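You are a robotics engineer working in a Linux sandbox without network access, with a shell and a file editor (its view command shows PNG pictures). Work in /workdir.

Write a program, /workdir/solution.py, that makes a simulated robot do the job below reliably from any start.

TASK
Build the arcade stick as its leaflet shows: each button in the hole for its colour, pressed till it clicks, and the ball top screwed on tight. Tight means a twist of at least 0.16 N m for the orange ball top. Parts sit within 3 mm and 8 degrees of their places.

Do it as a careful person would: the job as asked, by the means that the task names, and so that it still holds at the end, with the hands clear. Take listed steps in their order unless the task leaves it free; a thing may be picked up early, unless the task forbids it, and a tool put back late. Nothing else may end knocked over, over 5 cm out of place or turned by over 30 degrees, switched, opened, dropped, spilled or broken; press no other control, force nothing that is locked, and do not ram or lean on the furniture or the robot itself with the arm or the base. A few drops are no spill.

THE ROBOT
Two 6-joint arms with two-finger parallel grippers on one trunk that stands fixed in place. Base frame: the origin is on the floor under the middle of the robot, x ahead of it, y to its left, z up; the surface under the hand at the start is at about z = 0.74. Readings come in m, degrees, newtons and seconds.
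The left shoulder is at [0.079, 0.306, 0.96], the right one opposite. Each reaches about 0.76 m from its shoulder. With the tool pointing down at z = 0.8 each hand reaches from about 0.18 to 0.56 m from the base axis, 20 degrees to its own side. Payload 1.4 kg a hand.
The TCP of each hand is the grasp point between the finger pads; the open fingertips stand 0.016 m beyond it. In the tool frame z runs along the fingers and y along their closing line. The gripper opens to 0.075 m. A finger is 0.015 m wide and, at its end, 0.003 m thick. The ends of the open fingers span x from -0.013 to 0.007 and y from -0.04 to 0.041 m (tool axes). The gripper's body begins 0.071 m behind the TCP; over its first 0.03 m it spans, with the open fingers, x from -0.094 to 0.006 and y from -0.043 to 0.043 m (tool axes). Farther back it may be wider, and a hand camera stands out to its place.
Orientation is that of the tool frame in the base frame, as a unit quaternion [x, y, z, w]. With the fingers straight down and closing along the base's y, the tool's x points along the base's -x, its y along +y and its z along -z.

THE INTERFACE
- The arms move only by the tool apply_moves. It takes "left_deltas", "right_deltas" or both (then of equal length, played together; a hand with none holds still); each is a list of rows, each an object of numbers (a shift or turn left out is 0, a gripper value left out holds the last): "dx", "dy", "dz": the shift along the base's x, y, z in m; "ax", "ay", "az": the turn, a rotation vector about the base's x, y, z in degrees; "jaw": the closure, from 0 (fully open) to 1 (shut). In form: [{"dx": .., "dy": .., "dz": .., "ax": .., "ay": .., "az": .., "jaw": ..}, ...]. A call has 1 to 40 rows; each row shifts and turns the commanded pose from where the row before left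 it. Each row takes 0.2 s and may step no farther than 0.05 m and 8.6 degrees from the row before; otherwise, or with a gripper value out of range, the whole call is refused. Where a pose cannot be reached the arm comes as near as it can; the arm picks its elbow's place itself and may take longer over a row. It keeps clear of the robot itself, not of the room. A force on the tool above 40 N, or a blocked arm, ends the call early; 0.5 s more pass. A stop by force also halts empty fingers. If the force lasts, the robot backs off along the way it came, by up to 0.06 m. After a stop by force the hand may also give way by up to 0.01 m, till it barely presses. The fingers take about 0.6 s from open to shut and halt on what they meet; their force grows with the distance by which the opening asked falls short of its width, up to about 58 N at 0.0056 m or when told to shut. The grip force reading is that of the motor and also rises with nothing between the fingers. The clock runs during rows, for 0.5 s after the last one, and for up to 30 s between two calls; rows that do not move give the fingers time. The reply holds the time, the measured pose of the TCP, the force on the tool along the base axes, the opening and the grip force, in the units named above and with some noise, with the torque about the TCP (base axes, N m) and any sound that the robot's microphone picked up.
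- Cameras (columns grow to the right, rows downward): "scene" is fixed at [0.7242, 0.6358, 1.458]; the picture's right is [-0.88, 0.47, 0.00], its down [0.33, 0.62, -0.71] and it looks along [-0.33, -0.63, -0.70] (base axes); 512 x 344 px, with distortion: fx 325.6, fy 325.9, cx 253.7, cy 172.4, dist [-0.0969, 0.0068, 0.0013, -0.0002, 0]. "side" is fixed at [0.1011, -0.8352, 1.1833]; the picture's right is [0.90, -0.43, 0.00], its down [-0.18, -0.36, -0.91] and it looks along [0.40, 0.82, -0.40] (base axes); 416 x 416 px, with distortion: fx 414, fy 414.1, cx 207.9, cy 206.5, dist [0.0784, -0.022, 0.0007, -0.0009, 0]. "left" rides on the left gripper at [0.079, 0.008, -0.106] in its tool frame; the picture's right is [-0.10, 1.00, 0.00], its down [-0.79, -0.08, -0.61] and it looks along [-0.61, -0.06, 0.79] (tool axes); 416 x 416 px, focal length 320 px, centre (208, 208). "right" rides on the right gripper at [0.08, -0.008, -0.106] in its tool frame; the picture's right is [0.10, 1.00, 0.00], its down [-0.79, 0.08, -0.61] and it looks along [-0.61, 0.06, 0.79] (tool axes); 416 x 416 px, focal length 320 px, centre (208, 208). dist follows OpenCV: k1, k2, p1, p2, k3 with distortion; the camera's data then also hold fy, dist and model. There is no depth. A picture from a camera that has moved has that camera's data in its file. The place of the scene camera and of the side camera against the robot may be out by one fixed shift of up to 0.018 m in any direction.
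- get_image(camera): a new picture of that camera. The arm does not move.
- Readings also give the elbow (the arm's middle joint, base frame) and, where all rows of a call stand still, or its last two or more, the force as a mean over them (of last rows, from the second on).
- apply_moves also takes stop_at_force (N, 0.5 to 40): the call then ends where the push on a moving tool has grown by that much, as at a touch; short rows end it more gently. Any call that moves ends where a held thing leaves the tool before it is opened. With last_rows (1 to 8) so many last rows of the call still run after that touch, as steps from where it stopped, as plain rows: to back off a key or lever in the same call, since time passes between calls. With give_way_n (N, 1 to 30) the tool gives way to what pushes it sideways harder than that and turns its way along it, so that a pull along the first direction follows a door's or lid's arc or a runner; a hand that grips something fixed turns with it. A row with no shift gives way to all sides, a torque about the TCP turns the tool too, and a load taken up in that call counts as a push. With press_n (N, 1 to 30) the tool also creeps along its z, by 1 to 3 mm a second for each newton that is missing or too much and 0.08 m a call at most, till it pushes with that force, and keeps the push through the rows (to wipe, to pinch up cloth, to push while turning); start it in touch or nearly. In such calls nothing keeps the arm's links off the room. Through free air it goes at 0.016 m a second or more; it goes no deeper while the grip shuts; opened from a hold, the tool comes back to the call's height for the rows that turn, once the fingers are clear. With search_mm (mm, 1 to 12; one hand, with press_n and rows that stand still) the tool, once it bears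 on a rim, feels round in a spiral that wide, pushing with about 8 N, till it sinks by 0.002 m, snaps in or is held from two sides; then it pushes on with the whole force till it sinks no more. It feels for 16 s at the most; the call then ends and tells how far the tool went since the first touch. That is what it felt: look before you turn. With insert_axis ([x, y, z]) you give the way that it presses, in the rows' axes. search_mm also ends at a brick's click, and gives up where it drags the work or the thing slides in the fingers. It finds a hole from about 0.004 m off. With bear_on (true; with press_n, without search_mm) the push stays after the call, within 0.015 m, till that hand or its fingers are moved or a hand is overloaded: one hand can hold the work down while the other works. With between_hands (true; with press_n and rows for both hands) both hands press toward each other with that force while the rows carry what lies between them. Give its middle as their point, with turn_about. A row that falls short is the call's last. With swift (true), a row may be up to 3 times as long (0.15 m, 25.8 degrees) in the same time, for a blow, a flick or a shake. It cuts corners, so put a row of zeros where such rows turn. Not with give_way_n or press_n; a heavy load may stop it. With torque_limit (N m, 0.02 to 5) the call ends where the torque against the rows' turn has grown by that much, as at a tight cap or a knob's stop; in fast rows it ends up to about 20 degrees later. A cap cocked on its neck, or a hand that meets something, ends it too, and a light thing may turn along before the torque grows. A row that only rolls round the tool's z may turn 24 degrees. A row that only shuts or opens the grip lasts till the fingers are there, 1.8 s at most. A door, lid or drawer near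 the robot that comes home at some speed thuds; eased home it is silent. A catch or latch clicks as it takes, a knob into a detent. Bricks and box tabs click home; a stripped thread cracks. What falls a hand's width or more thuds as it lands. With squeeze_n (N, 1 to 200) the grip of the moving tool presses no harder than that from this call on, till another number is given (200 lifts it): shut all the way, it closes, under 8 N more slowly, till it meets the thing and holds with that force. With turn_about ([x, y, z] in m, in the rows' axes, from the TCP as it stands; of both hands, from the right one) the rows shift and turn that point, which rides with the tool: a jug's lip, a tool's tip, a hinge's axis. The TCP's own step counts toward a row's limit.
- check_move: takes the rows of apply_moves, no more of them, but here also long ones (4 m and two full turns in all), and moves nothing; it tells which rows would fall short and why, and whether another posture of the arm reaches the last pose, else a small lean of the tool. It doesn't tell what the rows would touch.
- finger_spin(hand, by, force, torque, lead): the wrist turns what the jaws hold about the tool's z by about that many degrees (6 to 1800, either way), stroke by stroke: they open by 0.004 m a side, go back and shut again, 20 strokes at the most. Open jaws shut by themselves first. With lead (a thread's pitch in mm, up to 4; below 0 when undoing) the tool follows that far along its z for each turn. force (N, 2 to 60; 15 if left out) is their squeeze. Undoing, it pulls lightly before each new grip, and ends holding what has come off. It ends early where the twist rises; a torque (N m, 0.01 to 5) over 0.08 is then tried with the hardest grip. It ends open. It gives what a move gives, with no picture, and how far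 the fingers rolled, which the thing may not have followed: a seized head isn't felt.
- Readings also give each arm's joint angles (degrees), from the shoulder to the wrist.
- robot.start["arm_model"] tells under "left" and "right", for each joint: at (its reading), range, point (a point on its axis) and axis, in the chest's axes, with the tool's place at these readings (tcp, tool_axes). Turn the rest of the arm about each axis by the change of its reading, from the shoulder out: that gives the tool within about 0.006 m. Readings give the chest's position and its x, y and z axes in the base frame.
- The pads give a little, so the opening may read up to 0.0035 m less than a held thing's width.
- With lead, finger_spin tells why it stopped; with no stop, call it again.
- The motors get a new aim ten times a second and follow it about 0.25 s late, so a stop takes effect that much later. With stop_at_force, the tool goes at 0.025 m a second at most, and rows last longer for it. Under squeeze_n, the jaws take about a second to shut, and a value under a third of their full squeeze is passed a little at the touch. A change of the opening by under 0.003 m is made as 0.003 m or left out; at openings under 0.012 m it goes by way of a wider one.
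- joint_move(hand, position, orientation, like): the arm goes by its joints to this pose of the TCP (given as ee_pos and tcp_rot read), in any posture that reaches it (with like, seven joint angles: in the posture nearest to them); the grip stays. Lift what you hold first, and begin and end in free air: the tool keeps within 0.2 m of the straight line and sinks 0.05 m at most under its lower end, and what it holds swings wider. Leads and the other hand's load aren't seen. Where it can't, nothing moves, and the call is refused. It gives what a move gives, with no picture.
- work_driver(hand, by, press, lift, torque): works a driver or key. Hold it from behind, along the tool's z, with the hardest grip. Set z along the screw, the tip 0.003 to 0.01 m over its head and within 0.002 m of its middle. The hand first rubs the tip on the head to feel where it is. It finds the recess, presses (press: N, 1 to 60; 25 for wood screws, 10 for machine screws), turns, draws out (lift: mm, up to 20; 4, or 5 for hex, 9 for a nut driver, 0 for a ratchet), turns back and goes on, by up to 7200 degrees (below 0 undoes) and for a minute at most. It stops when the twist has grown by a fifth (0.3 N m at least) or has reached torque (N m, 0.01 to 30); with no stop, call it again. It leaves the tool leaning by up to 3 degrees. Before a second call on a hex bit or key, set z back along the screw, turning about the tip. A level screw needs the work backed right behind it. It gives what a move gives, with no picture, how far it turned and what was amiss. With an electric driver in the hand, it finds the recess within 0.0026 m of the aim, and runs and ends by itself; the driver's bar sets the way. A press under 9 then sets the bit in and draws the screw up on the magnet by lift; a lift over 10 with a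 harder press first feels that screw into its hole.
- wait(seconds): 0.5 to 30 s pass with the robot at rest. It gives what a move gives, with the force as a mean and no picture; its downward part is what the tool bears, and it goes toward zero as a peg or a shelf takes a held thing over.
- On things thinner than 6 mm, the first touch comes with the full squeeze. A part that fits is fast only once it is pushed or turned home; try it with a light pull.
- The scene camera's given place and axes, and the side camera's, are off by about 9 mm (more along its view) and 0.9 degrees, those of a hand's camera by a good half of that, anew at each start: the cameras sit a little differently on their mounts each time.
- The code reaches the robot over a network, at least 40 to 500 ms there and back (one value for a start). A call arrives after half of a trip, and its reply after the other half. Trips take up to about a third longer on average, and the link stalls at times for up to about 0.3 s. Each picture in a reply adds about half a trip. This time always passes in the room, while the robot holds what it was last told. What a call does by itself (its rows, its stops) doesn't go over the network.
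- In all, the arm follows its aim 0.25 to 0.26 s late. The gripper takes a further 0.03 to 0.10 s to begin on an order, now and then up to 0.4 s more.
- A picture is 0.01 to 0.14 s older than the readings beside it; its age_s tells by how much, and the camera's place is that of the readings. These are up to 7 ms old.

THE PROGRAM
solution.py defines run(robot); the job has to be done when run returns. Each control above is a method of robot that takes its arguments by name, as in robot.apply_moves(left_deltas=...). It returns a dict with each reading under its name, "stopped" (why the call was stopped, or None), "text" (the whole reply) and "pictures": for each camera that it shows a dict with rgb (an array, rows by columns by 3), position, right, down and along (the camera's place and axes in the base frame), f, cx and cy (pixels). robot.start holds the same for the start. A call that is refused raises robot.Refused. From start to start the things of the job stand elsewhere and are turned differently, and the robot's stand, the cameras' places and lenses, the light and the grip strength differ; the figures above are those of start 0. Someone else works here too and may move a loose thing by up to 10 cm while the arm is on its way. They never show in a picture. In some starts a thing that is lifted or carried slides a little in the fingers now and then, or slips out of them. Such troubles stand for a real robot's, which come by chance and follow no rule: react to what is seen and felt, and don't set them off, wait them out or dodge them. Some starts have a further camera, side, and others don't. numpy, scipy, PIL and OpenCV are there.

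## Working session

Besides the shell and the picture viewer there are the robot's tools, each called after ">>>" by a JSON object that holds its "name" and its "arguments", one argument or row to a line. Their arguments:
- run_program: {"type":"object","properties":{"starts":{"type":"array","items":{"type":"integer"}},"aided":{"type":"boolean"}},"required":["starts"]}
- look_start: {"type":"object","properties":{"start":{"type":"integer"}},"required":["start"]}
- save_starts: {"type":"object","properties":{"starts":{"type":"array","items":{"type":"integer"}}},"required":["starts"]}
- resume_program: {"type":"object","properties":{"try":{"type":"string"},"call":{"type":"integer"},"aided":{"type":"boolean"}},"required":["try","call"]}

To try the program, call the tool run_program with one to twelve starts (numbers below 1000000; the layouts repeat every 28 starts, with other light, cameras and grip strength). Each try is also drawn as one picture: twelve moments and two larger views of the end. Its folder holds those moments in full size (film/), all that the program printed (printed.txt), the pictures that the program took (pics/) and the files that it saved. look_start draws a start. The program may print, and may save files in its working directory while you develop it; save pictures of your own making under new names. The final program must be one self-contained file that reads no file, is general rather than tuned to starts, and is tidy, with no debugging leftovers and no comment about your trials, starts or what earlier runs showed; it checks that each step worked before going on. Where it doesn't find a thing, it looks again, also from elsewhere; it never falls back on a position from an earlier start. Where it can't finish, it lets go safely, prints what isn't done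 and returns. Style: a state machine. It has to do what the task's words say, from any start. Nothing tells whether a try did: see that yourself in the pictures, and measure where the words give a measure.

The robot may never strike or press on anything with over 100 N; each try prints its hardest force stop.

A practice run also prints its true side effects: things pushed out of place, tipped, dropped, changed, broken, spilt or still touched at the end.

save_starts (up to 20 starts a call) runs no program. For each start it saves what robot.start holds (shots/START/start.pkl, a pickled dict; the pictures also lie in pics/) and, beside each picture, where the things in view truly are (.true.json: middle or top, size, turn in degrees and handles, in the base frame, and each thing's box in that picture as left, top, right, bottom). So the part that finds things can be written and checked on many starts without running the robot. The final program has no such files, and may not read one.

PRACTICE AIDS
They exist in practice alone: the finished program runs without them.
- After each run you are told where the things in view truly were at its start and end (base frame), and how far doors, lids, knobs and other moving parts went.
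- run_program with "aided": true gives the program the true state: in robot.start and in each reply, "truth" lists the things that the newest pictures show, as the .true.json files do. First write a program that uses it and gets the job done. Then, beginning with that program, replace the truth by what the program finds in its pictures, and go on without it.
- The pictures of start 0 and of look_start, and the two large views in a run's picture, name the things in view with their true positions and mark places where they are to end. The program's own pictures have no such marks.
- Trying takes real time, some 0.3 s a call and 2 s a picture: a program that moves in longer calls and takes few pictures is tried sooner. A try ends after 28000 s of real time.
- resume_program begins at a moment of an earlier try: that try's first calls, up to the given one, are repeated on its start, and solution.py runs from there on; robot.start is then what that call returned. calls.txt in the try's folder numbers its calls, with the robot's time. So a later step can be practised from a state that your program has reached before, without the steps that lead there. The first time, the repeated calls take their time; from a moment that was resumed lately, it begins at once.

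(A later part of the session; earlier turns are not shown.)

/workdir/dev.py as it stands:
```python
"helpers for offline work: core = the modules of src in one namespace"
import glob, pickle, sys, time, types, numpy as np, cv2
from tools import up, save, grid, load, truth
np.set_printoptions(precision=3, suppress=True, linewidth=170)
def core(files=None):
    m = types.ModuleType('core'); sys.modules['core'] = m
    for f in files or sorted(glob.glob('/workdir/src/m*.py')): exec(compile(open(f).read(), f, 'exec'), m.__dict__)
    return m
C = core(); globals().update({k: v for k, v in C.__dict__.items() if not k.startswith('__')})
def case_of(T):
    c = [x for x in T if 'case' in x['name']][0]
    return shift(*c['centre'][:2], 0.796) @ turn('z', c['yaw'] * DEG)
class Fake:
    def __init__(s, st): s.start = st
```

```bash
cd /workdir; cat src/m5_hand.py; cat lg.py; cat wrap.py
```

```text
# ---------------------------------------------------------------------------------------------
# What a hand can do

class Setback(Exception):
    """Something did not go as planned."""


HARDEST = 200              # N; asks for the gripper's full force
STILL = np.zeros(6)
PROBE = 10 * MM            # how far a part is sent past a rim, to tell whether it follows
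FEELING = 0.5              # N; the push with which a part feels its way in, for each mm of rubbing
TWIST = 0.8 * DEG          # of the palm rest as it feels for its pegs, for each mm of rubbing
FINGERTIP = 16 * MM        # beyond the TCP
BALL_OPENING = BALL.width + 20 * MM
BALL_TORQUE = 0.3          # N m; well above the 0.16 that make the ball tight
MOST_BALL_TURNS = 7
SHAFT_OPENING = 32 * MM
DRAG_GIVE = 7 * MM         # by which the hand falls behind its readings as it slides the case


class Hand:
    """An arm at work on the bench. The part that it holds has its guess in the tool's frame."""

    def __init__(self, arm, bench):
        self.arm, self.bench = arm, bench
        self.part, self.parked, self.tours = None, False, 0
        self.target = None         # the tool's pose at the work that it last set out for

    # -- getting about

    def look(self):
        reply = self.arm.link.call('get_image', camera=self.arm.side)
        return View(reply['pictures'][self.arm.side], self.arm)

    def balls(self, opening=None):
        balls = hand_balls(self.arm, max(self.arm.opening, opening or 0))
        if self.part:
            points = carry(self.part.guess.pose, self.part.shape.hull())
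            balls = np.vstack([balls, np.c_[points, np.zeros(len(points))]])
        return balls

    def expect(self, stopped):
        if stopped:
            raise Setback(f'the {self.arm.side} arm {stopped}')

    def travel(self, pose, opening=None):
        arm, self.parked = self.arm, False
        arm.get_in_step()
        for margin in (18 * MM, 8 * MM):
            path = find_path(arm, arm.q, arm.joints_for(pose), self.balls(opening),
                             self.bench.solids(), margin)
            if path is not None:
                break
        else:
            raise Setback(f'the {arm.side} arm finds no free way')
        self.expect(arm.follow(path, opening=opening))
        if length(step_between(arm.command, arm.reading) / np.repeat([25 * MM, 6 * DEG], 3)) > 1:
            arm.in_step = False
            raise Setback(f'the {arm.side} arm falls short')

    def come_above(self, tool, opening=None, height=HOVER):
        self.target = tool
        self.travel(shift(*way_up(tool) * height) @ tool, opening)

    def rise(self, height=HOVER):
        """Lifts the tool, as far as the arm reaches."""
        arm = self.arm
        q = arm.joints_for(rigid(np.eye(3), np.linspace(0, height, 6)[:, None] * way_up(arm.pose)) @ arm.pose)
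        self.expect(arm.follow(q[:max(np.cumprod(arm.slack(q) > 0).sum(), 2)]))

    def station(self, heading, reach, height, pitch):
        """A pose of the tool round the arm's base; the heading counts toward the arm's own side."""
        heading *= np.sign(self.arm.chain.base[1]) * DEG
        place = self.arm.chain.base + [reach * np.cos(heading), reach * np.sin(heading), height]
        return tool_pose(place, heading, pitch * DEG)

    def park(self):
        if not self.parked:
            self.travel(self.station(60, 0.24, 1.0, 0))
            self.parked = True

    def views_from(self, poses):
        """Looks from those of the poses that the hand can get to."""
        for pose in poses:
            try:
                self.travel(pose, None if self.part else FULL_OPENING)
            except Setback:
                continue
            yield self.look()

    def views_of(self, target, nearest, count):
        self.tours += 1
        return self.views_from(vantages(self.arm, self.balls(FULL_OPENING), self.bench.solids(),
                                        target, nearest, count, self.tours))

    def survey(self, swing):
        """Looks all round from high up; swing (degrees) turns the whole tour."""
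        rounds = (0.25, 0.95, -17), (0.24, 1.03, 6), (0.41, 0.97, 12)
        return self.views_from(self.station(heading + swing, *pose)
                               for k, pose in enumerate(rounds)
                               for heading in range(100 - 12 * k, -55, -35)[::(-1) ** k])

    def get_clear(self):
        """Lifts the hand off what it may touch, with its part if it still holds that freely."""
        if self.part and (self.has_lost() or self.part.shape is BALL and self.is_caught()):
            self.part = None
        if not self.part:
            self.arm.grip(self.arm.opening + FINGER_ROOM)
        self.rise(np.clip(TABLE + 0.16 - self.arm.pose[2, 3], 0, 0.08))

    # -- taking and leaving parts

    def watch(self, part, drift):
        """Measures a loose part anew, after the camera may have drifted by these steps (columns)."""
        points = carry(part.guess.pose, part.shape.hull())
        view = unobstructed(self.look(), self.bench, points, part)
        drift = transfer(view.eye, part.guess.pose[:3, 3]) @ drift
        part.guess = part.guess.widened(drift * np.repeat([[1], [0]], 3, 0))
        if part.shape is not REST and view.shows(view.project(points), 2, BY_THING).mean() < 0.6:
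            return
        fit = fit_part(view, part.shape, part.guess)
        coloured = has_colour(view, carry(fit.seen, part.shape.hull()), LOOKS[part.name][0], 'wood')
        if fit.merit < (0.38 if part.shape is REST else 0.15 if coloured else 0.27):
            self.bench.loose.remove(part)
            raise Setback(f'the {part.name} is not where it was seen')
        part.guess = fit

    def take(self, part, tool):
        arm, shape = self.arm, part.shape
        grasp, up = invert(part.guess.pose) @ tool, way_up(tool)
        self.come_above(tool, shape.width + FINGER_ROOM)
        self.watch(part, np.c_[arm.doubt(arm.q), columns(3 * MM, 3 * MM, 0, 0, 0, 0)])
        for height in (18 * MM, 0, 0, 0, 0):
            target = shift(*up * height) @ part.guess.pose @ grasp
            if length(target[:3, 3] - arm.pose[:3, 3]) > 2 * MM:
                self.expect(arm.descend(target))
                self.watch(part, arm.play(arm.q))
        self.bench.loose.remove(part)
        self.expect(arm.grip(0, squeeze_n=HARDEST))
        if not shape.width / 2 < arm.opening < shape.width + 2 * MM:
            raise Setback(f'the fingers have missed the {part.name}')
        self.part = Part(part.name, shape, squared(shape, part.guess.carried(invert(arm.pose))))
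        self.loosen(0.6 * MM, DEG)
        self.rise()

    def loosen(self, slide, tilt):
        """Allows for the held part having slid between the pads and turned about their line."""
        pivot = transfer(self.part.place, self.part.guess.pose[:3, 3])
        self.part.guess = self.part.guess.widened(columns(slide, 0.3 * MM, slide, 0, 0, 0),
                                                  pivot @ columns(0, 0, 0, 0.5 * DEG, tilt, 0.5 * DEG))

    def has_lost(self):
        return self.arm.opening < self.part.shape.width / 2

    def held_in(self, view, blind=False):
        """The held part as the view shows it; failing that and if blind, as it is thought to be."""
        part = self.part
        if self.has_lost():
            raise Setback(f'the {part.name} has slipped out')
        fit = fit_part(view, part.shape, part.guess.carried(view.tool))
        if fit.score < 0.25 or fit.surprise > 3.5:
            self.loosen(3 * MM, 10 * DEG)
            fit = fit_part(view, part.shape, part.guess.carried(view.tool), draws=120)
            if fit.score < 0.2 and blind:
                return part.guess.carried(view.tool)
            if fit.score < 0.2:
                raise Setback(f'the {part.name} cannot be made out in the fingers')
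            part.guess = fit.carried(invert(view.tool))
            self.loosen(0.3 * MM, DEG)
        return fit

    def try_other_foot(self):
        """Takes another side of the held ball for the one with the hole, which may lie hidden."""
        guess = self.part.guess
        pitch = 45 * DEG * (tilt_of(guess.pose) > np.pi - 22 * DEG)
        guess.pose = shift(*self.part.place) @ invert(tool_pose(np.zeros(3), 0, pitch)) @ shift(*-BALL.middle)

    def let_go(self):
        part, self.part = self.part, None
        self.expect(self.arm.grip(part.shape.width + FINGER_ROOM))
        self.rise()

    def lay_down(self):
        """Lowers the part on to whatever is under it, and lets go."""
        self.arm.descend(shift(z=TABLE - self.arm.pose[2, 3]) @ self.arm.pose, stop_at_force=5)
        self.let_go()

    def set_down(self, tool):
        """Sets the part on the table, where it would be with the tool at this pose."""
        arm, part = self.arm, self.part
        spot = tool @ part.guess.pose
        self.come_above(tool)
        view = self.look()
        inside = invert(view.tool) @ self.held_in(view, blind=True).pose
        self.expect(arm.descend(shift(z=-3 * MM) @ spot @ invert(inside)))
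        left = displaced(spot, step_between(spot, arm.pose @ inside) * [1, 1, 0, 0, 0, 1])
        guess = Guess(left, columns(MM, MM, 0.5 * MM, 0, 0, 2 * DEG * (part.shape is REST)))
        steady = part.shape is REST or part.shape is not BALL and tilt_of(left) < DEG
        self.bench.loose.append(Part(part.name, part.shape, guess, studied=steady))
        self.let_go()

    # -- fitting parts

    def aim(self, step):
        """Looks at the held part and the case. Returns the tool's pose, as a function of the
        part's height, that has the part above its seat."""
        view = self.look()
        held = self.held_in(view)
        case = case_in(view.without([carry(held.seen, step.shape.hull())]), self.bench)
        if case is None or case.sought > 30 and case.share < 0.5:
            raise Setback('the case is not where it was seen')
        likes = step.seat(case.pose, 0) @ step.shape.likes
        seat = likes[(likes[:, :3, :3] * held.pose[:3, :3]).sum((1, 2)).argmax()]
        if step.shape is not REST:
            seat = seat @ turn('z', bearing((invert(seat) @ held.pose)[:3, 0]))
        tool = seat @ invert(held.pose) @ view.tool
        q = self.arm.joints_for(shift(z=step.release) @ tool)[None]
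        if self.arm.slack(q) < 0 or clearance(self.arm, q, hand_balls(self.arm, self.arm.opening),
                                              self.bench.solids()) < -3 * MM:
            raise Setback(f'the {step.name} has shifted too far in the fingers')
        return lambda height: shift(z=height) @ tool

    def feel_in(self, tool_at, rim, widths):
        """Lowers the part on to a rim and, if need be, rubs it about on it. True once it is past."""
        arm, rows, inside = self.arm, np.arange(1, 41), self.part.guess.pose
        for width in widths:
            if width:
                swell = width * np.sin(rows * np.pi / 40)
                spiral = swell * MM * np.exp(2j * np.pi * rows / 7 + 1j * width)
                twists = swell * TWIST * (self.part.shape is REST) * np.sin(2 * np.pi * rows / 11)
                poses = tool_at(rim) @ inside @ turn('z', twists) @ invert(inside)
                self.expect(arm.bear(shift(spiral.real, spiral.imag) @ poses, -FEELING * width * UP))
            self.expect(arm.descend(tool_at(rim - PROBE)))
            if arm.pose[2, 3] < tool_at(rim - PROBE / 3)[2, 3]:
                return True
        return False

    def is_caught(self):
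        """Whether the held part stays where it is under a light pull."""
        before = self.arm.pose
        self.expect(self.arm.go(shift(z=12 * MM) @ before, stride=3 * MM))
        return self.arm.pose[2, 3] - before[2, 3] < 4 * MM

    def insert(self, step, tool):
        """Puts the part into its seat, where it would be let go with the tool at this pose."""
        arm, top = self.arm, step.rims[0]
        above = shift(z=top - step.release) @ tool
        self.come_above(tool, height=top - step.release + 25 * MM)
        for widths in ((0, 3, 4.5), (0, 4, 6), (0, 5, 7)):
            self.expect(arm.descend(shift(z=12 * MM) @ above))
            tool_at = self.aim(step)
            if all(self.feel_in(tool_at, rim, widths[step.shape is REST:]) for rim in step.rims) or (
                    step.shape is BALL and self.is_caught()):
                self.expect(arm.descend(tool_at(step.release)))
                return self.let_go()
            above = tool_at(top)
            self.expect(arm.go(shift(z=22 * MM) @ above, stride=5 * MM))
        raise Setback(f'the {step.name} does not go in')

    def press(self, tool):
        """Presses with the shut fingers, harder and harder. True once something has clicked."""
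        arm = self.arm
        tool = tool @ shift(x=np.clip(35 * MM * tool[2, 0], -6 * MM, 6 * MM))      # to their lowest edge
        self.come_above(tool, 0, 20 * MM)
        self.expect(arm.descend(tool))
        arm.link.sounds.clear()
        for force in (15, 21, 28):
            ramp = force * np.r_[np.linspace(0, 1, 8), 1, 1, 0.6, 0.3, 0]
            self.expect(arm.bear(np.tile(tool, (len(ramp), 1, 1)), -ramp[:, None] * UP))
            if clicked := any('snap' in sound or 'click' in sound for sound in arm.link.sounds):
                break
        self.rise(35 * MM)
        return clicked

    def come_to(self, tool, opening):
        """Goes down to a pose that is meant against the case. Returns the correction that it needed."""
        self.come_above(tool, opening)
        case = case_in(self.look(), self.bench)
        if case is None or case.sought > 30 and case.share < 0.5:
            raise Setback('the case is not where it was seen')
        correction = case.pose @ invert(self.bench.case)
        self.expect(self.arm.descend(correction @ tool))
        return correction

    def screw(self, stroke):
        """Turns the ball, stroke by stroke, till its twist has twice in a row stopped the hand at once."""
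        arm, reached, turned, stops = self.arm, len(stroke) // 2, 0, 0
        stroke = arm.joints_for(self.come_to(stroke[reached], BALL_OPENING) @ stroke)
        while stops < 2:
            if turned > MOST_BALL_TURNS * 360 * DEG:
                raise Setback('the ball top does not get tight')
            arm.get_in_step()
            self.expect(arm.follow(stroke[:reached + 1:2][::-1], swing=8.3 * DEG))
            self.expect(arm.rows([STILL], opening=0, squeeze_n=HARDEST))
            if abs(arm.opening - BALL.width) > 6 * MM:
                raise Setback('the fingers have missed the ball top')
            stopped = arm.follow(stroke, torque_limit=BALL_TORQUE) or ''
            reached = length(stroke - arm.q).argmin()
            arm.grip(BALL_OPENING)
            if 'torque' not in stopped and 'left the tool' not in stopped:
                self.expect(stopped)
            stops = stops + 1 if 'torque' in stopped and reached * HEADING_STEP < 40 * DEG else 0
            turned += max(reached * HEADING_STEP, 40 * DEG)
        self.rise()

    def drag(self, tool, way):
        """Slides the case over the table by its shaft, pulling harder till it has come along."""
        arm = self.arm
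        self.come_to(tool, SHAFT_OPENING)
        self.expect(arm.grip(0, squeeze_n=HARDEST))
        if not 5 * MM < arm.opening < 17 * MM:
            raise Setback('the fingers have missed the shaft')
        start, way = arm.pose, way + DRAG_GIVE * unit(way)
        for force in np.arange(0, 20, 1.5):
            self.expect(arm.bear((shift(*way) @ start)[None], force * unit(way), stride=3 * MM))
            if (arm.pose - start)[:3, 3] @ unit(way) > length(way) - 2 * MM:
                break
        self.expect(arm.grip(SHAFT_OPENING))
        self.rise()


def squared(shape, inside):
    """The guess at a part in the tool's frame, once the pads have centred and squared it."""
    middle, rotation = carry(inside.pose, shape.middle[None])[0], inside.pose[:3, :3]
    across = rotation @ unit(rotation[1] * shape.faces)
    swing = transfer(middle, inside.pose[:3, 3]) @ np.r_[0, -middle[1], 0, np.cross(across, [0, 1, 0])]
    return Guess(displaced(inside.pose, swing), inside.doubt * np.c_[[1, 0, 1, 1, 1, 1]])
from dev import *
import json
SHARED = STEPS + [BIG_BUTTON, SMALL_BUTTON, COVER, WASHER, BALL, REST, BIG_BUTTON.head, SMALL_BUTTON.head, BOARD]
def rdir(run):
    run=str(run); return sorted(glob.glob('/workdir/runs/%s*'%run if '_' not in run else '/workdir/runs/'+run))[0]
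def log(run): return pickle.load(open(rdir(run)+'/log.pkl','rb'))
def extra(r): return [l.split('; the commanded')[0] for l in r['text'].split('\n') if not l.startswith(('clock','left_','right_','chest')) and 'joints allow' not in l]
import functools,os
@functools.cache
def picmap(run):
    F=sorted((f for f in glob.glob(rdir(run)+'/pics/*.png') if not os.path.basename(f).startswith('000')),key=lambda f:int(os.path.basename(f).split('_')[0]))
    N=[int(l.split()[0]) for l in open(rdir(run)+'/calls.txt') if 'get_image' in l]
    return dict(zip(N[::-1],F[::-1]))
def picture(run,i):
    f=picmap(run)[i]; return dict(json.load(open(f[:-3]+'json')),rgb=cv2.imread(f)[...,::-1].copy())
def pics(run,idx,k=1,crop=None,cols=4,name='v/a.png',gamma=0.7):
    ims=[]
    for i in idx:
        im=picture(run,i)['rgb']
        if crop: im=im[crop[1]:crop[3],crop[0]:crop[2]]
        im=(255*(up(im,k)/255.).clip(0,1)**gamma).astype(np.uint8); cv2.putText(im,str(i),(4,16),0,0.6,(255,255,0),2); ims.append(im)
    save(name,grid(ims,cols))
class FakeArm:
    def __init__(s,m): s.m=m
    def mount(s): return s.m
def fits(run,a=0,b=10**6):
    F=[d for d in pickle.load(open(rdir(run)+'/fits.pkl','rb')) if a<=d['i']<=b]; P={}
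    for d in F:
        P.setdefault(d['i'],None); P[d['i']]=P[d['i']] or picture(run,d['i'])
        v=View(P[d['i']]); v.pose=d['pose']; v.opening=d['opening']; v.arm=FakeArm(invert(d['tool'])@d['pose'])
        v.hide((carry(d['tool'],p) for p in hand_pieces(v.opening)),1); d['view']=v; d['shape']=SHARED[d['shape']]
    return F
def draw(v,shape,pose,size=300,txt='',half=None,dots=True):
    P=v.project(carry(pose,shape.hull())).clip(0,415); c=(P.min(0)+P.max(0))/2; half=half or max((P.max(0)-P.min(0)).max()*0.75,12); k=size/2/half
    M=np.array([[k,0,size/2-k*c[0]],[0,k,size/2-k*c[1]]]); im=cv2.warpAffine(v.rgb,M,(size,size),flags=cv2.INTER_CUBIC)
    im=(255*(im/max(np.percentile(im,98),1)).clip(0,1)**0.7).astype(np.uint8)
    if dots:
      for u in seen_edges(v,shape,pose)[1]: cv2.circle(im,tuple(np.rint((M@np.r_[u,1])*8).astype(int)),8,(255,0,255),-1,shift=3)
    im=np.ascontiguousarray(im[::-1,::-1]); cv2.putText(im,txt,(3,14),0,0.45,(0,255,255),1); return im
def showfits(F,size=220,cols=7,name='v/a.png',**k):
    save(name,grid([draw(d['view'],d['shape'],d['seen'],size,'%d %s s%.2f u%.1f'%(d['i'],d['state'][:4],d['score'],d['surprise']),**k) for d in F],cols))
import io
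class Up(pickle.Unpickler):
    def persistent_load(s,k): return s.link if k=='link' else getattr(C,k) if isinstance(k,str) else SHARED[k]
def thaw(b,link): u=Up(io.BytesIO(b)); u.link=link; return u.load()
def snap(run,call):
    "the builder at the last snapshot at or before the call"
    S=pickle.load(open(rdir(run)+'/snaps.pkl','rb')); L=log(run); link=Link(Fake(L[0][2]))
    key=[k for k in S if k[0]!='terrain' and k[0]<=call][-1]
    for x in L[1:key[0]+1]: link.state.update(x[2])
    b=Builder.__new__(Builder); b.__dict__.update(thaw(S[key],link))
    if b.bench.terrain is not None: b.bench.terrain=thaw(S['terrain',b.bench.terrain],link); t=b.bench.terrain; t.bounds=np.r_[MAP_CORNER,TABLE]+np.outer([0,2*CELL],t.field.shape)
    if b.bench.rack is not None and b.bench.rack.ndim==1: b.bench.rack=shift(*b.bench.rack)
    b.L,b.run_name=L,run; return b
def view_at(b,i):
    side=b.L[i][1]['camera']
    for x in b.L[1:i]: b.link.state.update(x[2])
    v=View(picture(b.run_name,i),b.hands[SIDES.index(side)].arm); v.n=i; return v
if __name__=='__main__':
    cmd,run,a,b=sys.argv[1],sys.argv[2],int(sys.argv[3]),int(sys.argv[4])
    if cmd=='fits':
        F=fits(run,a,b); best={}
        for d in F:
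            if d['i'] not in best or d['score']>best[d['i']]['score']: best[d['i']]=d
        showfits(F if len(F)<=14 else list(best.values())[:28])
    if cmd=='pics': pics(run,[i for i in range(a,b+1) if i in picmap(run)][:12])
    if cmd=='calls':
        L=log(run); off=int(sys.argv[5]) if len(sys.argv)>5 else 0
        for i in range(a,b+1):
            n,k,r=L[i-off]
            if n=='apply_moves':
                h='left' if 'left_deltas' in k else 'right'; rows=k[h+'_deltas']
                print(i,h[0],len(rows),'d',np.round([1e3*sum(x[c] for x in rows) for c in ('dx','dy','dz')],1),'jaw %.2f'%rows[0]['jaw'] if 'jaw' in rows[0] else '','p',np.round(np.array(r.get(h+'_ee_pos',0))*1e3,1),'F',r.get(h+'_wrist_force'),'Tz',r.get(h+'_ft_torque',[0]*3)[2],'w %.1f'%(1e3*r.get(h+'_gripper_width',0)),*extra(r))
            else: print(i,n,*extra(r)[:1]*(n!='get_image'))

import pickle, time, traceback, io, os
np.set_printoptions(precision=2, suppress=True, linewidth=170)
mm = lambda d: (np.array(d) * 1e3).round(1)
class Logged:
    def __init__(s, robot): s.r = robot; s.start = robot.start; s.Refused = robot.Refused; s.log = [('start', None, robot.start)]; s.off = 0
    def __getattr__(s, n):
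        def f(**k):
            try: r = getattr(s.r, n)(**k)
            except s.Refused as e: s.log.append((n, k, {'text': 'REFUSED ' + str(e)})); raise
            s.log.append((n, k, dict(r, pictures={c: {a: b for a, b in p.items() if a != 'rgb'} for c, p in r.get('pictures', {}).items()}))); return r
        return f
    def n(s): return len(s.log) - 1 + s.off
    def dump(s): pickle.dump(s.log, open('log.pkl', 'wb'))
def name_of(t):
    n = t['name']
    return n.replace('small ', '').replace('arcade ', '') if 'button' in n else next((k for k in ('shaft cover', 'dust washer', 'ball top', 'palm rest') if k in n), None)
SHARED = STEPS + [BIG_BUTTON, SMALL_BUTTON, COVER, WASHER, BALL, REST, BIG_BUTTON.head, SMALL_BUTTON.head, BOARD]
class Pk(pickle.Pickler):
    def persistent_id(s, o):
        if isinstance(o, Link): return 'link'
        if isinstance(o, type) and o.__module__ == Link.__module__: return o.__name__
        if isinstance(o, (Step, Shape)): return next(k for k, x in enumerate(SHARED) if x is o)
class Up(pickle.Unpickler):
    def persistent_load(s, k): return s.link if k == 'link' else globals()[k] if isinstance(k, str) else SHARED[k]
def freeze(o): f = io.BytesIO(); Pk(f).dump(o); return f.getvalue()
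def thaw(b, link): u = Up(io.BytesIO(b)); u.link = link; return u.load()
FITS, TRACE, SNAPS = [], [], {}
def note(*a): TRACE.append('%d %s' % (ROBOT.n(), ' '.join(map(str, a))))
_look = Hand.look
def look(s): v = _look(s); v.n = ROBOT.n(); return v
Hand.look = look
_fit_part = fit_part
def fit_part(view, shape, guess, draws=30, blur=np.zeros((6, 0))):
    f = _fit_part(view, shape, guess, draws, blur)
    if STATE not in ('take_stock',): FITS.append(dict(i=getattr(view, 'n', 0), side=view.arm.side, state=STATE, pose=view.pose, tool=view.tool, opening=view.opening, shape=next(k for k, x in enumerate(SHARED) if x is shape), guess=(guess.pose, guess.doubt), blur=blur, draws=draws, fit=f.pose, doubt=f.doubt, seen=f.seen, score=f.score, surprise=f.surprise))
    return f
STATE = ''
_has = has_colour
def has_colour(view, points, colour, bg):
    r = _has(view, points, colour, bg)
    inside = cv2.fillConvexPoly(0 * view.hidden, cv2.convexHull(np.int32(view.project(points))), 1); around = cv2.dilate(inside, np.ones((25, 25))) - inside
    inside, around = (view.rgb[mask > view.hidden] for mask in (inside, around))
    if len(inside) and len(around): logs = np.log(np.median(inside, 0) + 8); note('   colour', colour, r, (logs[::2] - logs[1]).round(2), '%.2f' % (logs.mean() - np.log(np.percentile(around, 30) + 8)))
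    return r
_follow = Arm.follow
def follow(s, path, **k):
    r = _follow(s, path, **k)
    if r and 'torque_limit' in k:
        T = ROBOT.get_image(camera='scene').get('truth') or []
        note('   stop', r[:60], [(t['yaw'], t['foot_top_z'][0]) for t in T if 'ball' in t['name'] or 'case' in t['name']]); YAWS.append([t['yaw'] for t in T if 'ball' in t['name']])
    return r
Arm.follow = follow; YAWS = []
def traced(name):
    f = getattr(Builder, name)
    def g(s):
        global STATE
        STATE = name; n0, t0, k0 = ROBOT.n(), time.time(), len(FITS)
        if name in ('choose', 'secure', 'recover', 'bring', 'plan') or name == 'take_stock':
            d = dict(s.__dict__, views=[]); tr = s.bench.terrain
            if tr is not None:
                if not hasattr(tr, 'key'): tr.key = len(SNAPS); SNAPS['terrain', tr.key] = freeze(tr)
                s.bench.terrain = tr.key
            SNAPS[n0, name] = freeze(d); s.bench.terrain = tr
        out = ''
        try: return f(s)
        except Exception as e: out = 'SETBACK ' + str(e)[:150]; raise
        finally:
            if name == 'plan' and s.transfer and not out: out = '%s cost %.1f lean %.0f %s' % (s.transfer.arm.side, s.transfer.cost, 180 - tilt_of(s.transfer.take) / DEG, 'direct' if s.transfer.spot is None else 'spot')
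            if name == 'choose' and s.bench.steps: out = '=== ' + s.step.name + ' ' + out
            if ROBOT.n() > n0 or out: TRACE.append('%d-%d %s %.0fs %s %s' % (n0, ROBOT.n(), name, time.time() - t0, ' '.join('%.2f/%.1f' % (x['score'], x['surprise']) for x in FITS[k0:][-6:]), out))
    setattr(Builder, name, g)
for n in 'look_around find_case calibrate take_stock choose study plan make_room pick hand_over put_aside bring inspect secure press screw tick_off recover reassess search finish'.split(): traced(n)
def verdict(b):
    T = b.link.call('get_image', camera='scene').get('truth')
    if not T: return 'no truth'
    if 'side' in ROBOT.start['pictures']: T = T + b.link.call('get_image', camera='side')['truth']
    c = next(t for t in T if 'case' in t['name']); case = shift(*c['centre'][:2], 0.796) @ turn('z', c['yaw'] * DEG); bad = []; worst = 0
    for st in STEPS:
        want = st.seat(case)[:3, 3] + st.shape.height / 2 * UP
        L = [(length(t['centre'] - want), t['tilt']) for t in T if name_of(t) == st.name]
        d, tilt = min(L, default=(9, 0))
        if d > 0.0032 or min(tilt, 180 - tilt) > 6: bad.append('%s %.0f/%d' % (st.name, d * 1e3, tilt))
        else: worst = max(worst, d)
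    return 'off: %s; worst of the rest %.1f' % (bad, worst * 1e3)
def run(robot):
    global ROBOT
    R = ROBOT = Logged(robot); t0 = time.time(); b = None
    try:
        b = main(R)
        print('calls', R.n(), 'clock %.0f' % b.link.state['clock'], 'real %.0f' % (time.time() - t0), 'setbacks', dict(b.setbacks), verdict(b), YAWS[-5:])
    finally:
        R.dump(); pickle.dump(FITS, open('fits.pkl', 'wb')); pickle.dump(SNAPS, open('snaps.pkl', 'wb')); open('trace.txt', 'w').write('\n'.join(TRACE) + '\n')
def resumed(R, run, call, name):
    S = pickle.load(open(f'/workdir/runs/{run}/snaps.pkl', 'rb')); first = pickle.load(open(f'/workdir/runs/{run}/log.pkl', 'rb'))[0][2]
    now = R.start; R.start = {**first, **now, 'pictures': first['pictures']}; R.log[0] = ('start', None, R.start); R.off = call
    b = Builder.__new__(Builder); link = Link(R); b.__dict__.update(thaw(S[call, name], link))
    if b.bench.terrain is not None: b.bench.terrain = thaw(S['terrain', b.bench.terrain], link); del b.bench.terrain.key; t = b.bench.terrain; t.bounds = np.r_[MAP_CORNER, TABLE] + np.outer([0, 2 * CELL], t.field.shape)
    if b.bench.rack is not None and b.bench.rack.ndim == 1: b.bench.rack = shift(*b.bench.rack)
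    for h in b.hands: h.__dict__.setdefault('target', None)
    return b
def go(b, state):
    first = b.look_around
    def once(): del b.look_around; return state
    b.look_around = once; b.run()
_print = print
def print(*a):
    if not str(a[0]).startswith('Fitted'): _print(*a)
```

```bash
cd /workdir; rm -rf old/src_ctx9; cp -r src old/src_ctx9; cat src/m*.py > solution.py; python3 -c "import solution"; cat tr.py tt.py; python3 tr.py 036_start56 3 6 | head -120
```

```text
import sys,glob
# tr.py RUN [before after]: the trace round each setback
run=sys.argv[1]; a,b=(int(sys.argv[2]),int(sys.argv[3])) if len(sys.argv)>2 else (3,3)
for d in sorted(glob.glob('/workdir/runs/%s*'%run)):
    L=[l.rstrip() for l in open(d+'/trace.txt') if ' colour ' not in l or 'False' in l]
    keep=sorted({j for i,l in enumerate(L) if 'SETBACK' in l or 'make_room' in l for j in range(max(i-a,0),min(i+b+1,len(L)))})
    if keep: print('##',d.split('/')[-1])
    for j in keep: print(('..\n' if j-1 not in keep and j!=keep[0] else '')+L[j][:170])
from lg import *
# tt.py RUN NAME a b: how the truth of a thing changes
L=log(sys.argv[1]); last={}
for i in range(int(sys.argv[3]),min(int(sys.argv[4])+1,len(L))):
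    T=[(t['centre'],t['yaw'],t['tilt']) for t in L[i][2].get('truth',[]) if sys.argv[2] in t['name']] if L[i][0] in('get_image','start') else []
    for t in T:
        k=str(t[0])+str(t[2])
        if k not in last: print(i,t); last[k]=1
## 036_start56
147-147 choose 0s  === red button
147-147 plan 2s  right cost 3.9 lean 5 direct
147-158 pick 6s 0.86/1.0 0.86/1.2 0.84/1.3 0.84/0.7
158-160 bring 1s  SETBACK the right arm dropped
160-163 recover 1s
163-166 reassess 1s
167    colour red False [0.08 0.  ] -1.04
167    colour red False [0.08 0.  ] -1.04
169    colour red False [0. 0.] -1.36
169    colour red False [0. 0.] -1.34
..
181-181 choose 0s  === red button
181-185 study 5s 0.31/1.4 0.24/0.6 0.31/1.3 0.19/0.6 0.27/0.9 0.23/0.6
185-185 plan 14s  right cost 37.3 lean 45 spot
185-195 pick 7s 0.86/2.1 0.83/1.6 0.86/2.1 0.87/1.5 SETBACK the right arm stopped in row 4 (right hand): the force on the tool passed its limit at 43 N (the readings are 
195-198 recover 1s
198-201 reassess 2s
201-201 choose 0s  === red button
201-201 plan 9s  right cost 39.7 lean 55 spot
201-211 pick 6s 0.57/0.9 0.41/3.8 0.45/1.0
211-218 hand_over 5s 0.58/1.4
..
269-269 choose 0s  === green button
269-269 plan 3s  right cost 3.1 lean 0 direct
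269-284 pick 8s 0.79/1.5 0.79/0.5 0.79/1.6 0.80/1.3 0.78/0.8 0.76/0.3
284-286 bring 1s  SETBACK the right arm dropped
286-289 recover 1s
289-292 reassess 2s
293    colour green False [ 0.   -0.07] -1.05
293    colour green False [ 0.07 -0.07] -1.00
295    colour green False [ 0.   -0.07] -1.07
295    colour green False [ 0.   -0.11] -0.78
..
468-473 study 5s 0.12/1.7 0.22/2.8 0.54/2.4 0.12/2.1 0.82/1.5 0.21/1.0
473-473 plan 2s  left cost 9.8 lean 40 direct
473-489 pick 8s 0.74/0.8 0.77/0.8 0.68/1.6 0.68/1.3 0.68/0.2 0.67/0.9
489-491 bring 1s  SETBACK the left arm dropped
491-494 recover 1s
494-499 reassess 3s
500    colour black False [ 0.03 -0.05] -0.01
500    colour black False [ 0.11 -0.06] 0.06
502    colour black False [ 0.   -0.08] 0.05
502    colour black False [ 0.05 -0.1 ] 0.51
..
551    colour black False [ 0.05 -0.08] 0.28
550-553 inspect 3s 0.77/1.2 0.80/1.2 0.61/0.7 0.61/1.6
553-553 choose 0s  === dust washer
553-557 study 3s 0.45/3.3 0.36/2.2 0.31/2.4 0.24/2.9 SETBACK the dust washer is not where it was seen
557-560 recover 1s
560-564 reassess 4s
564-575 search 11s 0.44/2.5 0.51/2.6 0.15/2.3 0.07/1.4 0.49/2.4 0.22/2.5
575-575 choose 0s  === dust washer
575-579 study 3s 0.45/0.5 0.24/1.8 0.21/1.8 0.09/2.1 SETBACK the dust washer is not where it was seen
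579-582 recover 1s
582-586 reassess 4s
586-596 search 10s 0.30/1.5 0.41/2.5 0.32/1.8 0.06/0.9 0.23/1.1 0.34/2.5
596-654 look_around 25s
654-659 find_case 3s
659-674 calibrate 10s
674-674 choose 0s  === dust washer
674-678 study 4s 0.47/1.0 0.23/2.7 0.36/2.0 0.16/1.6 SETBACK the dust washer is not where it was seen
678-681 recover 1s
681-685 reassess 4s
685-696 search 9s 0.54/2.0 0.44/2.1 0.49/2.1 0.12/0.7 0.06/0.5 0.09/2.7
696-696 choose 0s  === dust washer
696-700 study 2s 0.42/0.4 0.31/3.0 0.33/1.7 0.25/2.0 SETBACK the dust washer is not where it was seen
700-703 recover 1s
703-706 reassess 3s
706-716 search 9s 0.08/2.3 0.16/0.1 0.05/5.1 0.21/5.7 0.31/1.4 0.32/4.3
716-774 look_around 26s
774-779 find_case 3s
779-794 calibrate 10s
794-794 choose 0s  === dust washer
794-798 study 3s 0.33/1.9 0.46/1.7 0.36/2.8 -0.01/2.7 SETBACK the dust washer is not where it was seen
798-801 recover 1s
801-805 reassess 3s
805-816 search 9s 0.40/2.3 0.62/2.6 0.42/2.5 0.35/2.2 0.19/1.3
816-816 choose 0s  === dust washer
816-820 study 2s 0.28/0.6 0.40/1.9 0.19/3.6 SETBACK the dust washer is not where it was seen
820-823 recover 1s
823-827 reassess 3s
827-837 search 8s 0.48/2.7 0.54/0.4 0.50/2.0 0.08/2.2 0.15/1.1 0.03/4.8
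837-837 choose 0s  === dust washer
837-841 study 3s 0.33/1.0 0.47/4.5 0.30/2.4 0.02/2.0 SETBACK the dust washer is not where it was seen
841-844 recover 1s
844-848 reassess 4s
848-858 search 10s 0.43/1.2 0.25/2.2 0.37/3.8 0.52/3.3 0.37/1.7 0.13/3.2
858-858 choose 0s  === dust washer
858-862 study 3s 0.26/0.7 0.25/2.0 0.24/3.9 SETBACK the dust washer is not where it was seen
862-865 recover 1s
865-869 reassess 4s
869-880 search 10s 0.40/2.6 0.37/1.5 0.08/1.3 0.33/2.7 0.34/2.1 0.39/0.3
880-880 choose 0s  === dust washer
880-884 study 4s 0.03/1.6 0.03/3.5 0.02/0.9 0.01/3.5 0.01/1.5 0.05/1.0
884-884 plan 0s  left cost 8.2 lean 25 direct
884-890 pick 3s 0.41/0.6 0.30/1.1 0.15/2.7 SETBACK the dust washer is not where it was seen
890-893 recover 1s
893-896 reassess 3s
896-906 search 9s 0.44/2.9 0.20/2.4 0.20/2.4 0.12/2.1 0.25/2.2 0.24/4.6
906-964 look_around 25s
964-969 find_case 4s
969-984 calibrate 9s
..
984-988 study 4s 0.05/1.1 0.07/3.2 0.01/2.0 0.09/3.3 0.03/0.6 0.14/4.2
988-988 plan 0s  left cost 8.5 lean 25 direct
988-1003 pick 6s 0.38/1.2 0.31/1.4 0.23/1.5 0.19/1.2 0.21/2.1 0.22/0.6
1003-1005 bring 1s  SETBACK the left arm dropped
1005-1011 finish 2s
```

>>> {"name": "run_program", "arguments": {
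  "starts": [200]
}}

```text
start 200: the program ran to its end; ended at 1422 s after 574 calls; force stops 0; side effects: none; picture: runs/037_start200/film.png
truly, at the start (base frame, m): grey arcade stick case middle [0.368, -0.118, 0.789], turned 33.0 degrees; black shaft cover middle [0.446, 0.185, 0.755], turned -31.0 degrees; white dust washer middle [0.583, 0.175, 0.755], turned -90.0 degrees; wooden palm rest middle [0.316, 0.346, 0.748], turned 3.0 degrees; red arcade button middle [0.624, -0.3, 0.756], turned 53.0 degrees; yellow arcade button middle [0.649, 0.146, 0.756], turned 172.0 degrees; green arcade button middle [0.521, -0.363, 0.756], turned -68.0 degrees; blue arcade button middle [0.303, -0.376, 0.756], turned 128.0 degrees; green arcade button middle [0.505, 0.318, 0.756], turned -54.0 degrees; blue arcade button middle [0.427, -0.353, 0.756], turned 79.0 degrees; red arcade button middle [0.633, -0.152, 0.756], turned 35.0 degrees; yellow arcade button middle [0.433, 0.121, 0.756], turned -143.0 degrees; small white arcade button middle [0.369, -0.319, 0.756], turned -41.0 degrees; small purple arcade button middle [0.371, 0.085, 0.756], turned 139.0 degrees; orange ball top middle [0.185, 0.117, 0.756], turned 81.0 degrees; black pickup middle [0.43, -0.54, 0.757], turned -90.0 degrees
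truly, at the end (base frame, m): grey arcade stick case middle [0.368, -0.118, 0.789], turned 33.0 degrees; black shaft cover middle [0.279, -0.157, 0.811], turned 34.0 degrees; white dust washer middle [0.279, -0.157, 0.797], turned -152.0 degrees; wooden palm rest middle [0.407, -0.181, 0.804], turned 32.0 degrees; red arcade button middle [0.437, -0.084, 0.791], turned 125.0 degrees; yellow arcade button middle [0.476, -0.068, 0.791], turned 157.0 degrees; green arcade button middle [0.414, -0.048, 0.791], turned -20.0 degrees; blue arcade button middle [0.402, -0.106, 0.791], turned -142.0 degrees; green arcade button middle [0.374, -0.138, 0.791], turned -100.0 degrees; blue arcade button middle [0.453, -0.033, 0.791], turned 67.0 degrees; red arcade button middle [0.352, -0.103, 0.791], turned 58.0 degrees; yellow arcade button middle [0.38, -0.07, 0.791], turned -67.0 degrees; small white arcade button middle [0.221, -0.121, 0.791], turned 16.0 degrees; small purple arcade button middle [0.276, -0.086, 0.791], turned 133.0 degrees; orange ball top middle [0.279, -0.157, 0.845], turned 97.0 degrees; black pickup middle [0.43, -0.54, 0.757], turned -90.0 degrees
Fitted: white button.
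Fitted: purple button.
Fitted: red button.
Fitted: yellow button.
Fitted: green button.
Fitted: blue button.
Setback: the green button is not where it was seen.
Fitted: green button.
Fitted: blue button.
Fitted: red button.
Fitted: yellow button.
Fitted: shaft cover.
Fitted: dust washer.
Fitted: ball top.
Fitted: palm rest.
The arcade stick is built.
```

```bash
cd /workdir; python3 tt.py 036_start56 washer 0 1100; python3 tt.py 036_start56 cover 0 1100; python3 lg.py pics 036_start56 553 580
```

```text
0 ([0.583, 0.175, 0.755], -90.0, 0)
126 ([0.57, 0.164, 0.754], -59.0, 12)
128 ([0.57, 0.164, 0.753], -58.0, 16)
1012 ([0.544, 0.081, 0.741], 108.0, 180)
0 ([0.661, 0.073, 0.755], -107.0, 0)
499 ([0.503, 0.134, 0.753], -137.0, 91)
542 ([0.528, -0.011, 0.868], 153.0, 1)
551 ([0.53, -0.01, 0.811], 152.0, 0)
```

View /workdir/v/a.png

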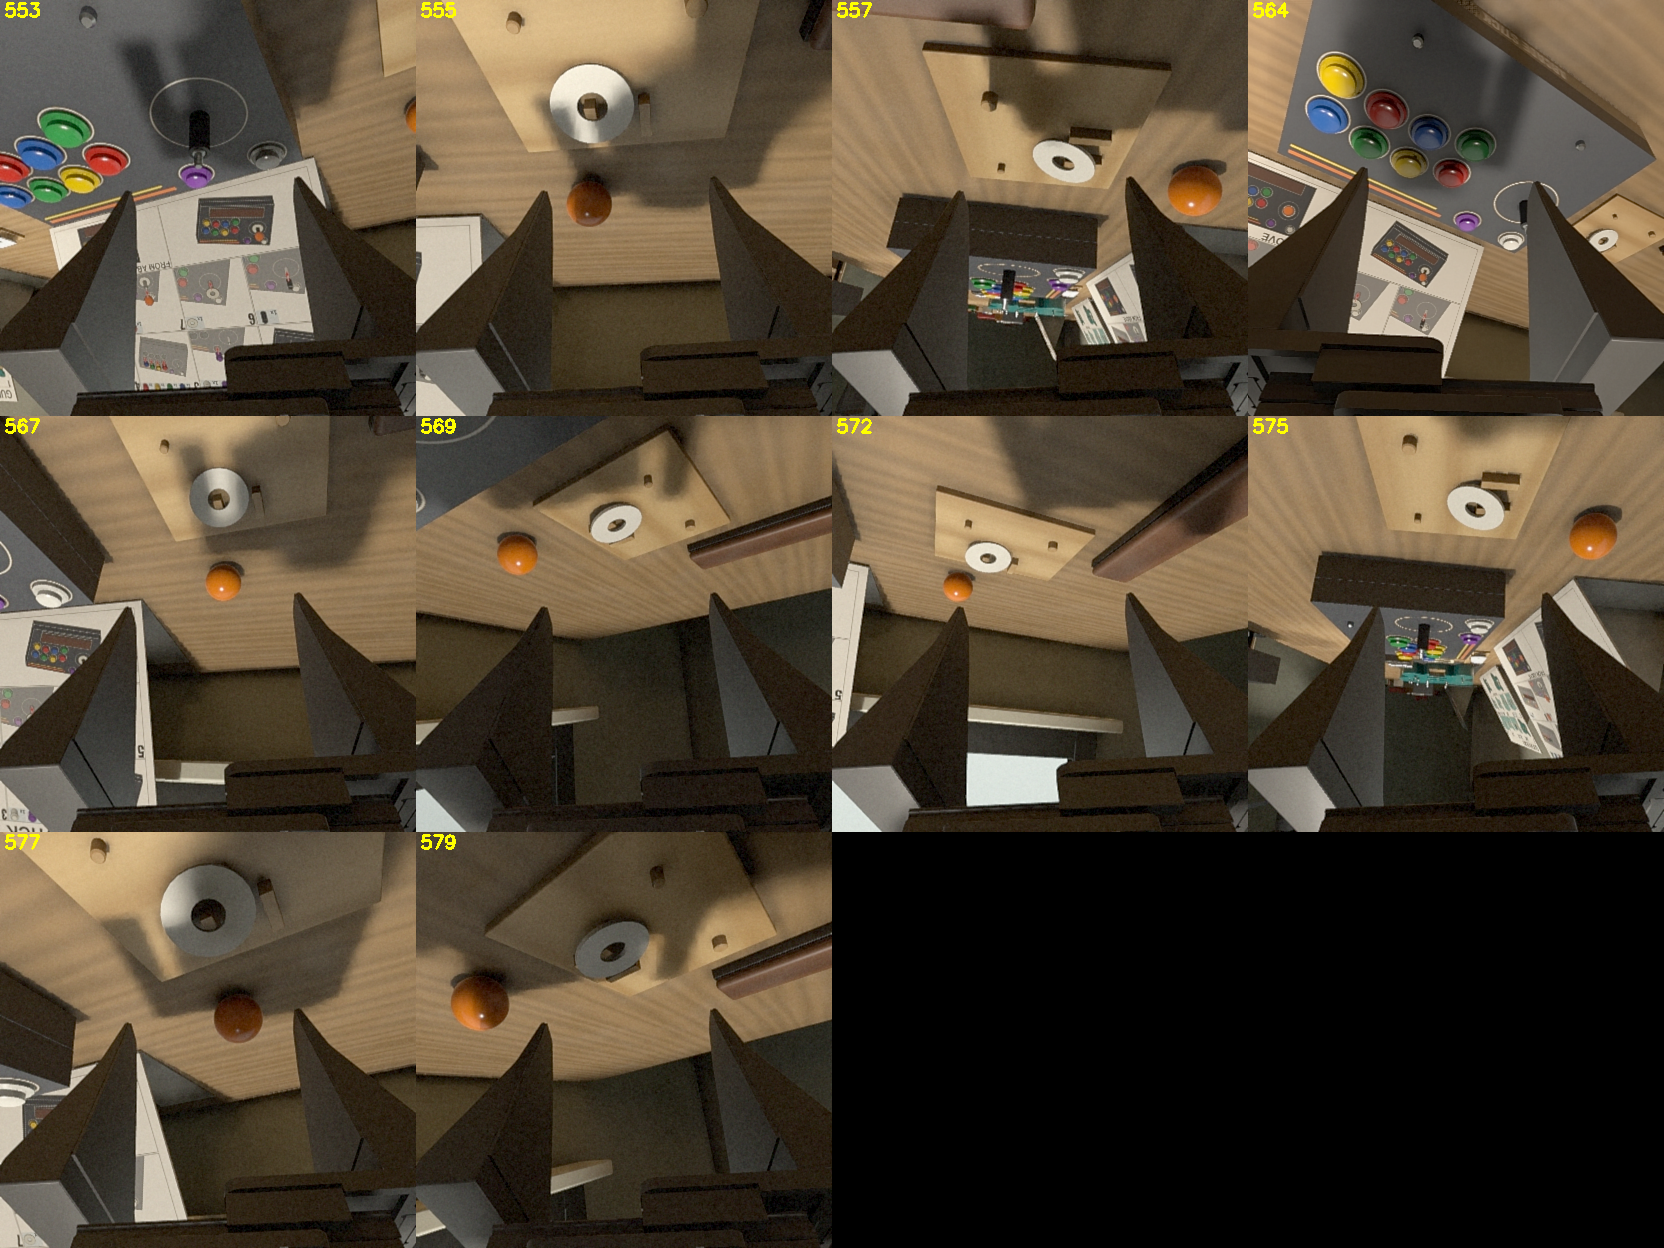

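```bash
cd /workdir; grep -v colour runs/036_start56/trace.txt | head -30; python3 lg.py calls 036_start56 116 135; python3 tt.py 036_start56 purple 0 150; python3 tt.py 036_start56 'small white' 0 150;  python3 lg.py pics 036_start56 116 135
```

```text
0-60 look_around 27s  
60-65 find_case 11s  
65-96 calibrate 38s  
96-96 choose 0s  === white button 
96-96 plan 2s  left cost 7.2 lean 35 direct
96-105 pick 6s 0.48/0.6 0.45/1.2 0.54/0.8 
105-113 bring 4s 0.30/0.7 
113-114 inspect 1s 0.58/1.0 0.63/2.3 
114-118 press 2s  
118-118 choose 0s  === purple button 
118-118 plan 3s  left cost 14.7 lean 55 direct
118-131 pick 6s 0.66/0.6 0.33/1.2 
131-139 bring 5s 0.44/1.1 
139-140 inspect 1s 0.45/1.1 0.51/1.9 
140-147 press 5s  
147-147 choose 0s  === red button 
147-147 plan 2s  right cost 3.9 lean 5 direct
147-158 pick 6s 0.86/1.0 0.86/1.2 0.84/1.3 0.84/0.7 
158-160 bring 1s  SETBACK the right arm dropped
160-163 recover 1s  
163-166 reassess 1s  
166-181 search 13s 0.18/2.3 0.23/2.3 0.37/0.6 0.33/1.8 0.60/2.2 0.27/1.6 
181-181 choose 0s  === red button 
181-185 study 5s 0.31/1.4 0.24/0.6 0.31/1.3 0.19/0.6 0.27/0.9 0.23/0.6 
185-185 plan 14s  right cost 37.3 lean 45 spot
185-195 pick 7s 0.86/2.1 0.83/1.6 0.86/2.1 0.87/1.5 SETBACK the right arm stopped in row 4 (right hand): the force on the tool passed its limit at 43 N (the readings are from after the stop); the commanded pose
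195-198 recover 1s  
198-201 reassess 2s  
201-201 choose 0s  === red button 
201-201 plan 9s  right cost 39.7 lean 55 spot
116 l 10 d [ -1.7  -2.1 -23.7]  p [587.9  13.  830.8] F [-0.3, -0.2, 1.1] Tz 0.02 w 0.0
117 l 14 d [1.6 1.9 3.7]  p [587.3  12.7 830.7] F [-1.1, 0.1, -0.9] Tz 0.0 w 0.0 heard: snap
118 l 6 d [-0.2 -0.9 34.1]  p [586.9  14.  859.2] F [-1.0, 0.0, -0.4] Tz -0.02 w 0.0
119 l 10 d [129.4 120.4 -45.1] jaw 0.47 p [717.  133.7 820.7] F [-3.8, 0.8, 0.3] Tz -0.02 w 39.9
120 get_image
121 l 12 d [ 16.3   0.  -28. ]  p [733.1 131.4 797.7] F [0.0, -0.4, 0.3] Tz -0.02 w 39.9
122 get_image
123 l 9 d [  7.6   3.  -20.3]  p [742.8 134.7 774.7] F [-3.4, 1.1, 1.3] Tz 0.01 w 39.9
124 get_image
125 l 2 d [-2.1 -0.3  2.7]  p [737.6 135.3 772.6] F [-1.5, 0.7, 1.2] Tz 0.0 w 39.9
126 get_image
127 l 2 d [ 3.1 -0.9  4.8]  p [741.6 134.4 778.2] F [-2.6, 0.3, 0.0] Tz 0.03 w 39.9
128 get_image
129 l 1 d [-0.3 -0.9 -1.6]  p [741.  133.4 776.7] F [1.1, -0.2, -0.1] Tz 0.01 w 39.9
130 l 1 d [0. 0. 0.] jaw 1.00 p [740.9 133.4 776.7] F [0.4, 0.0, 0.1] Tz -0.03 w 25.7
131 l 6 d [-23.7  -1.1  42.5]  p [717.5 134.6 814.2] F [1.4, -1.1, -0.1] Tz -0.02 w 25.7
132 l 17 d [-136.9 -176.7   36.7]  p [582.  -40.1 850.9] F [-2.2, 1.2, -0.6] Tz 0.0 w 25.7
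133 l 3 d [-1.1 -3.4 -6.5]  p [581.5 -45.9 851.6] F [-0.1, 0.1, 0.3] Tz 0.02 w 25.7
134 get_image
135 l 12 d [ -1.5  -0.2 -29.7]  p [580.2 -47.  825. ] F [0.3, 0.2, 0.4] Tz 0.01 w 25.7
0 ([0.748, 0.137, 0.756], -99.0, 0)
134 ([0.59, -0.048, 0.832], -159.0, 1)
140 ([0.589, -0.048, 0.792], -159.0, 0)
149 ([0.589, -0.049, 0.791], -159.0, 0)
0 ([0.344, -0.201, 0.756], 179.0, 0)
108 ([0.59, 0.018, 0.824], -150.0, 1)
114 ([0.593, 0.016, 0.792], -150.0, 0)
120 ([0.593, 0.016, 0.791], -150.0, 0)
```

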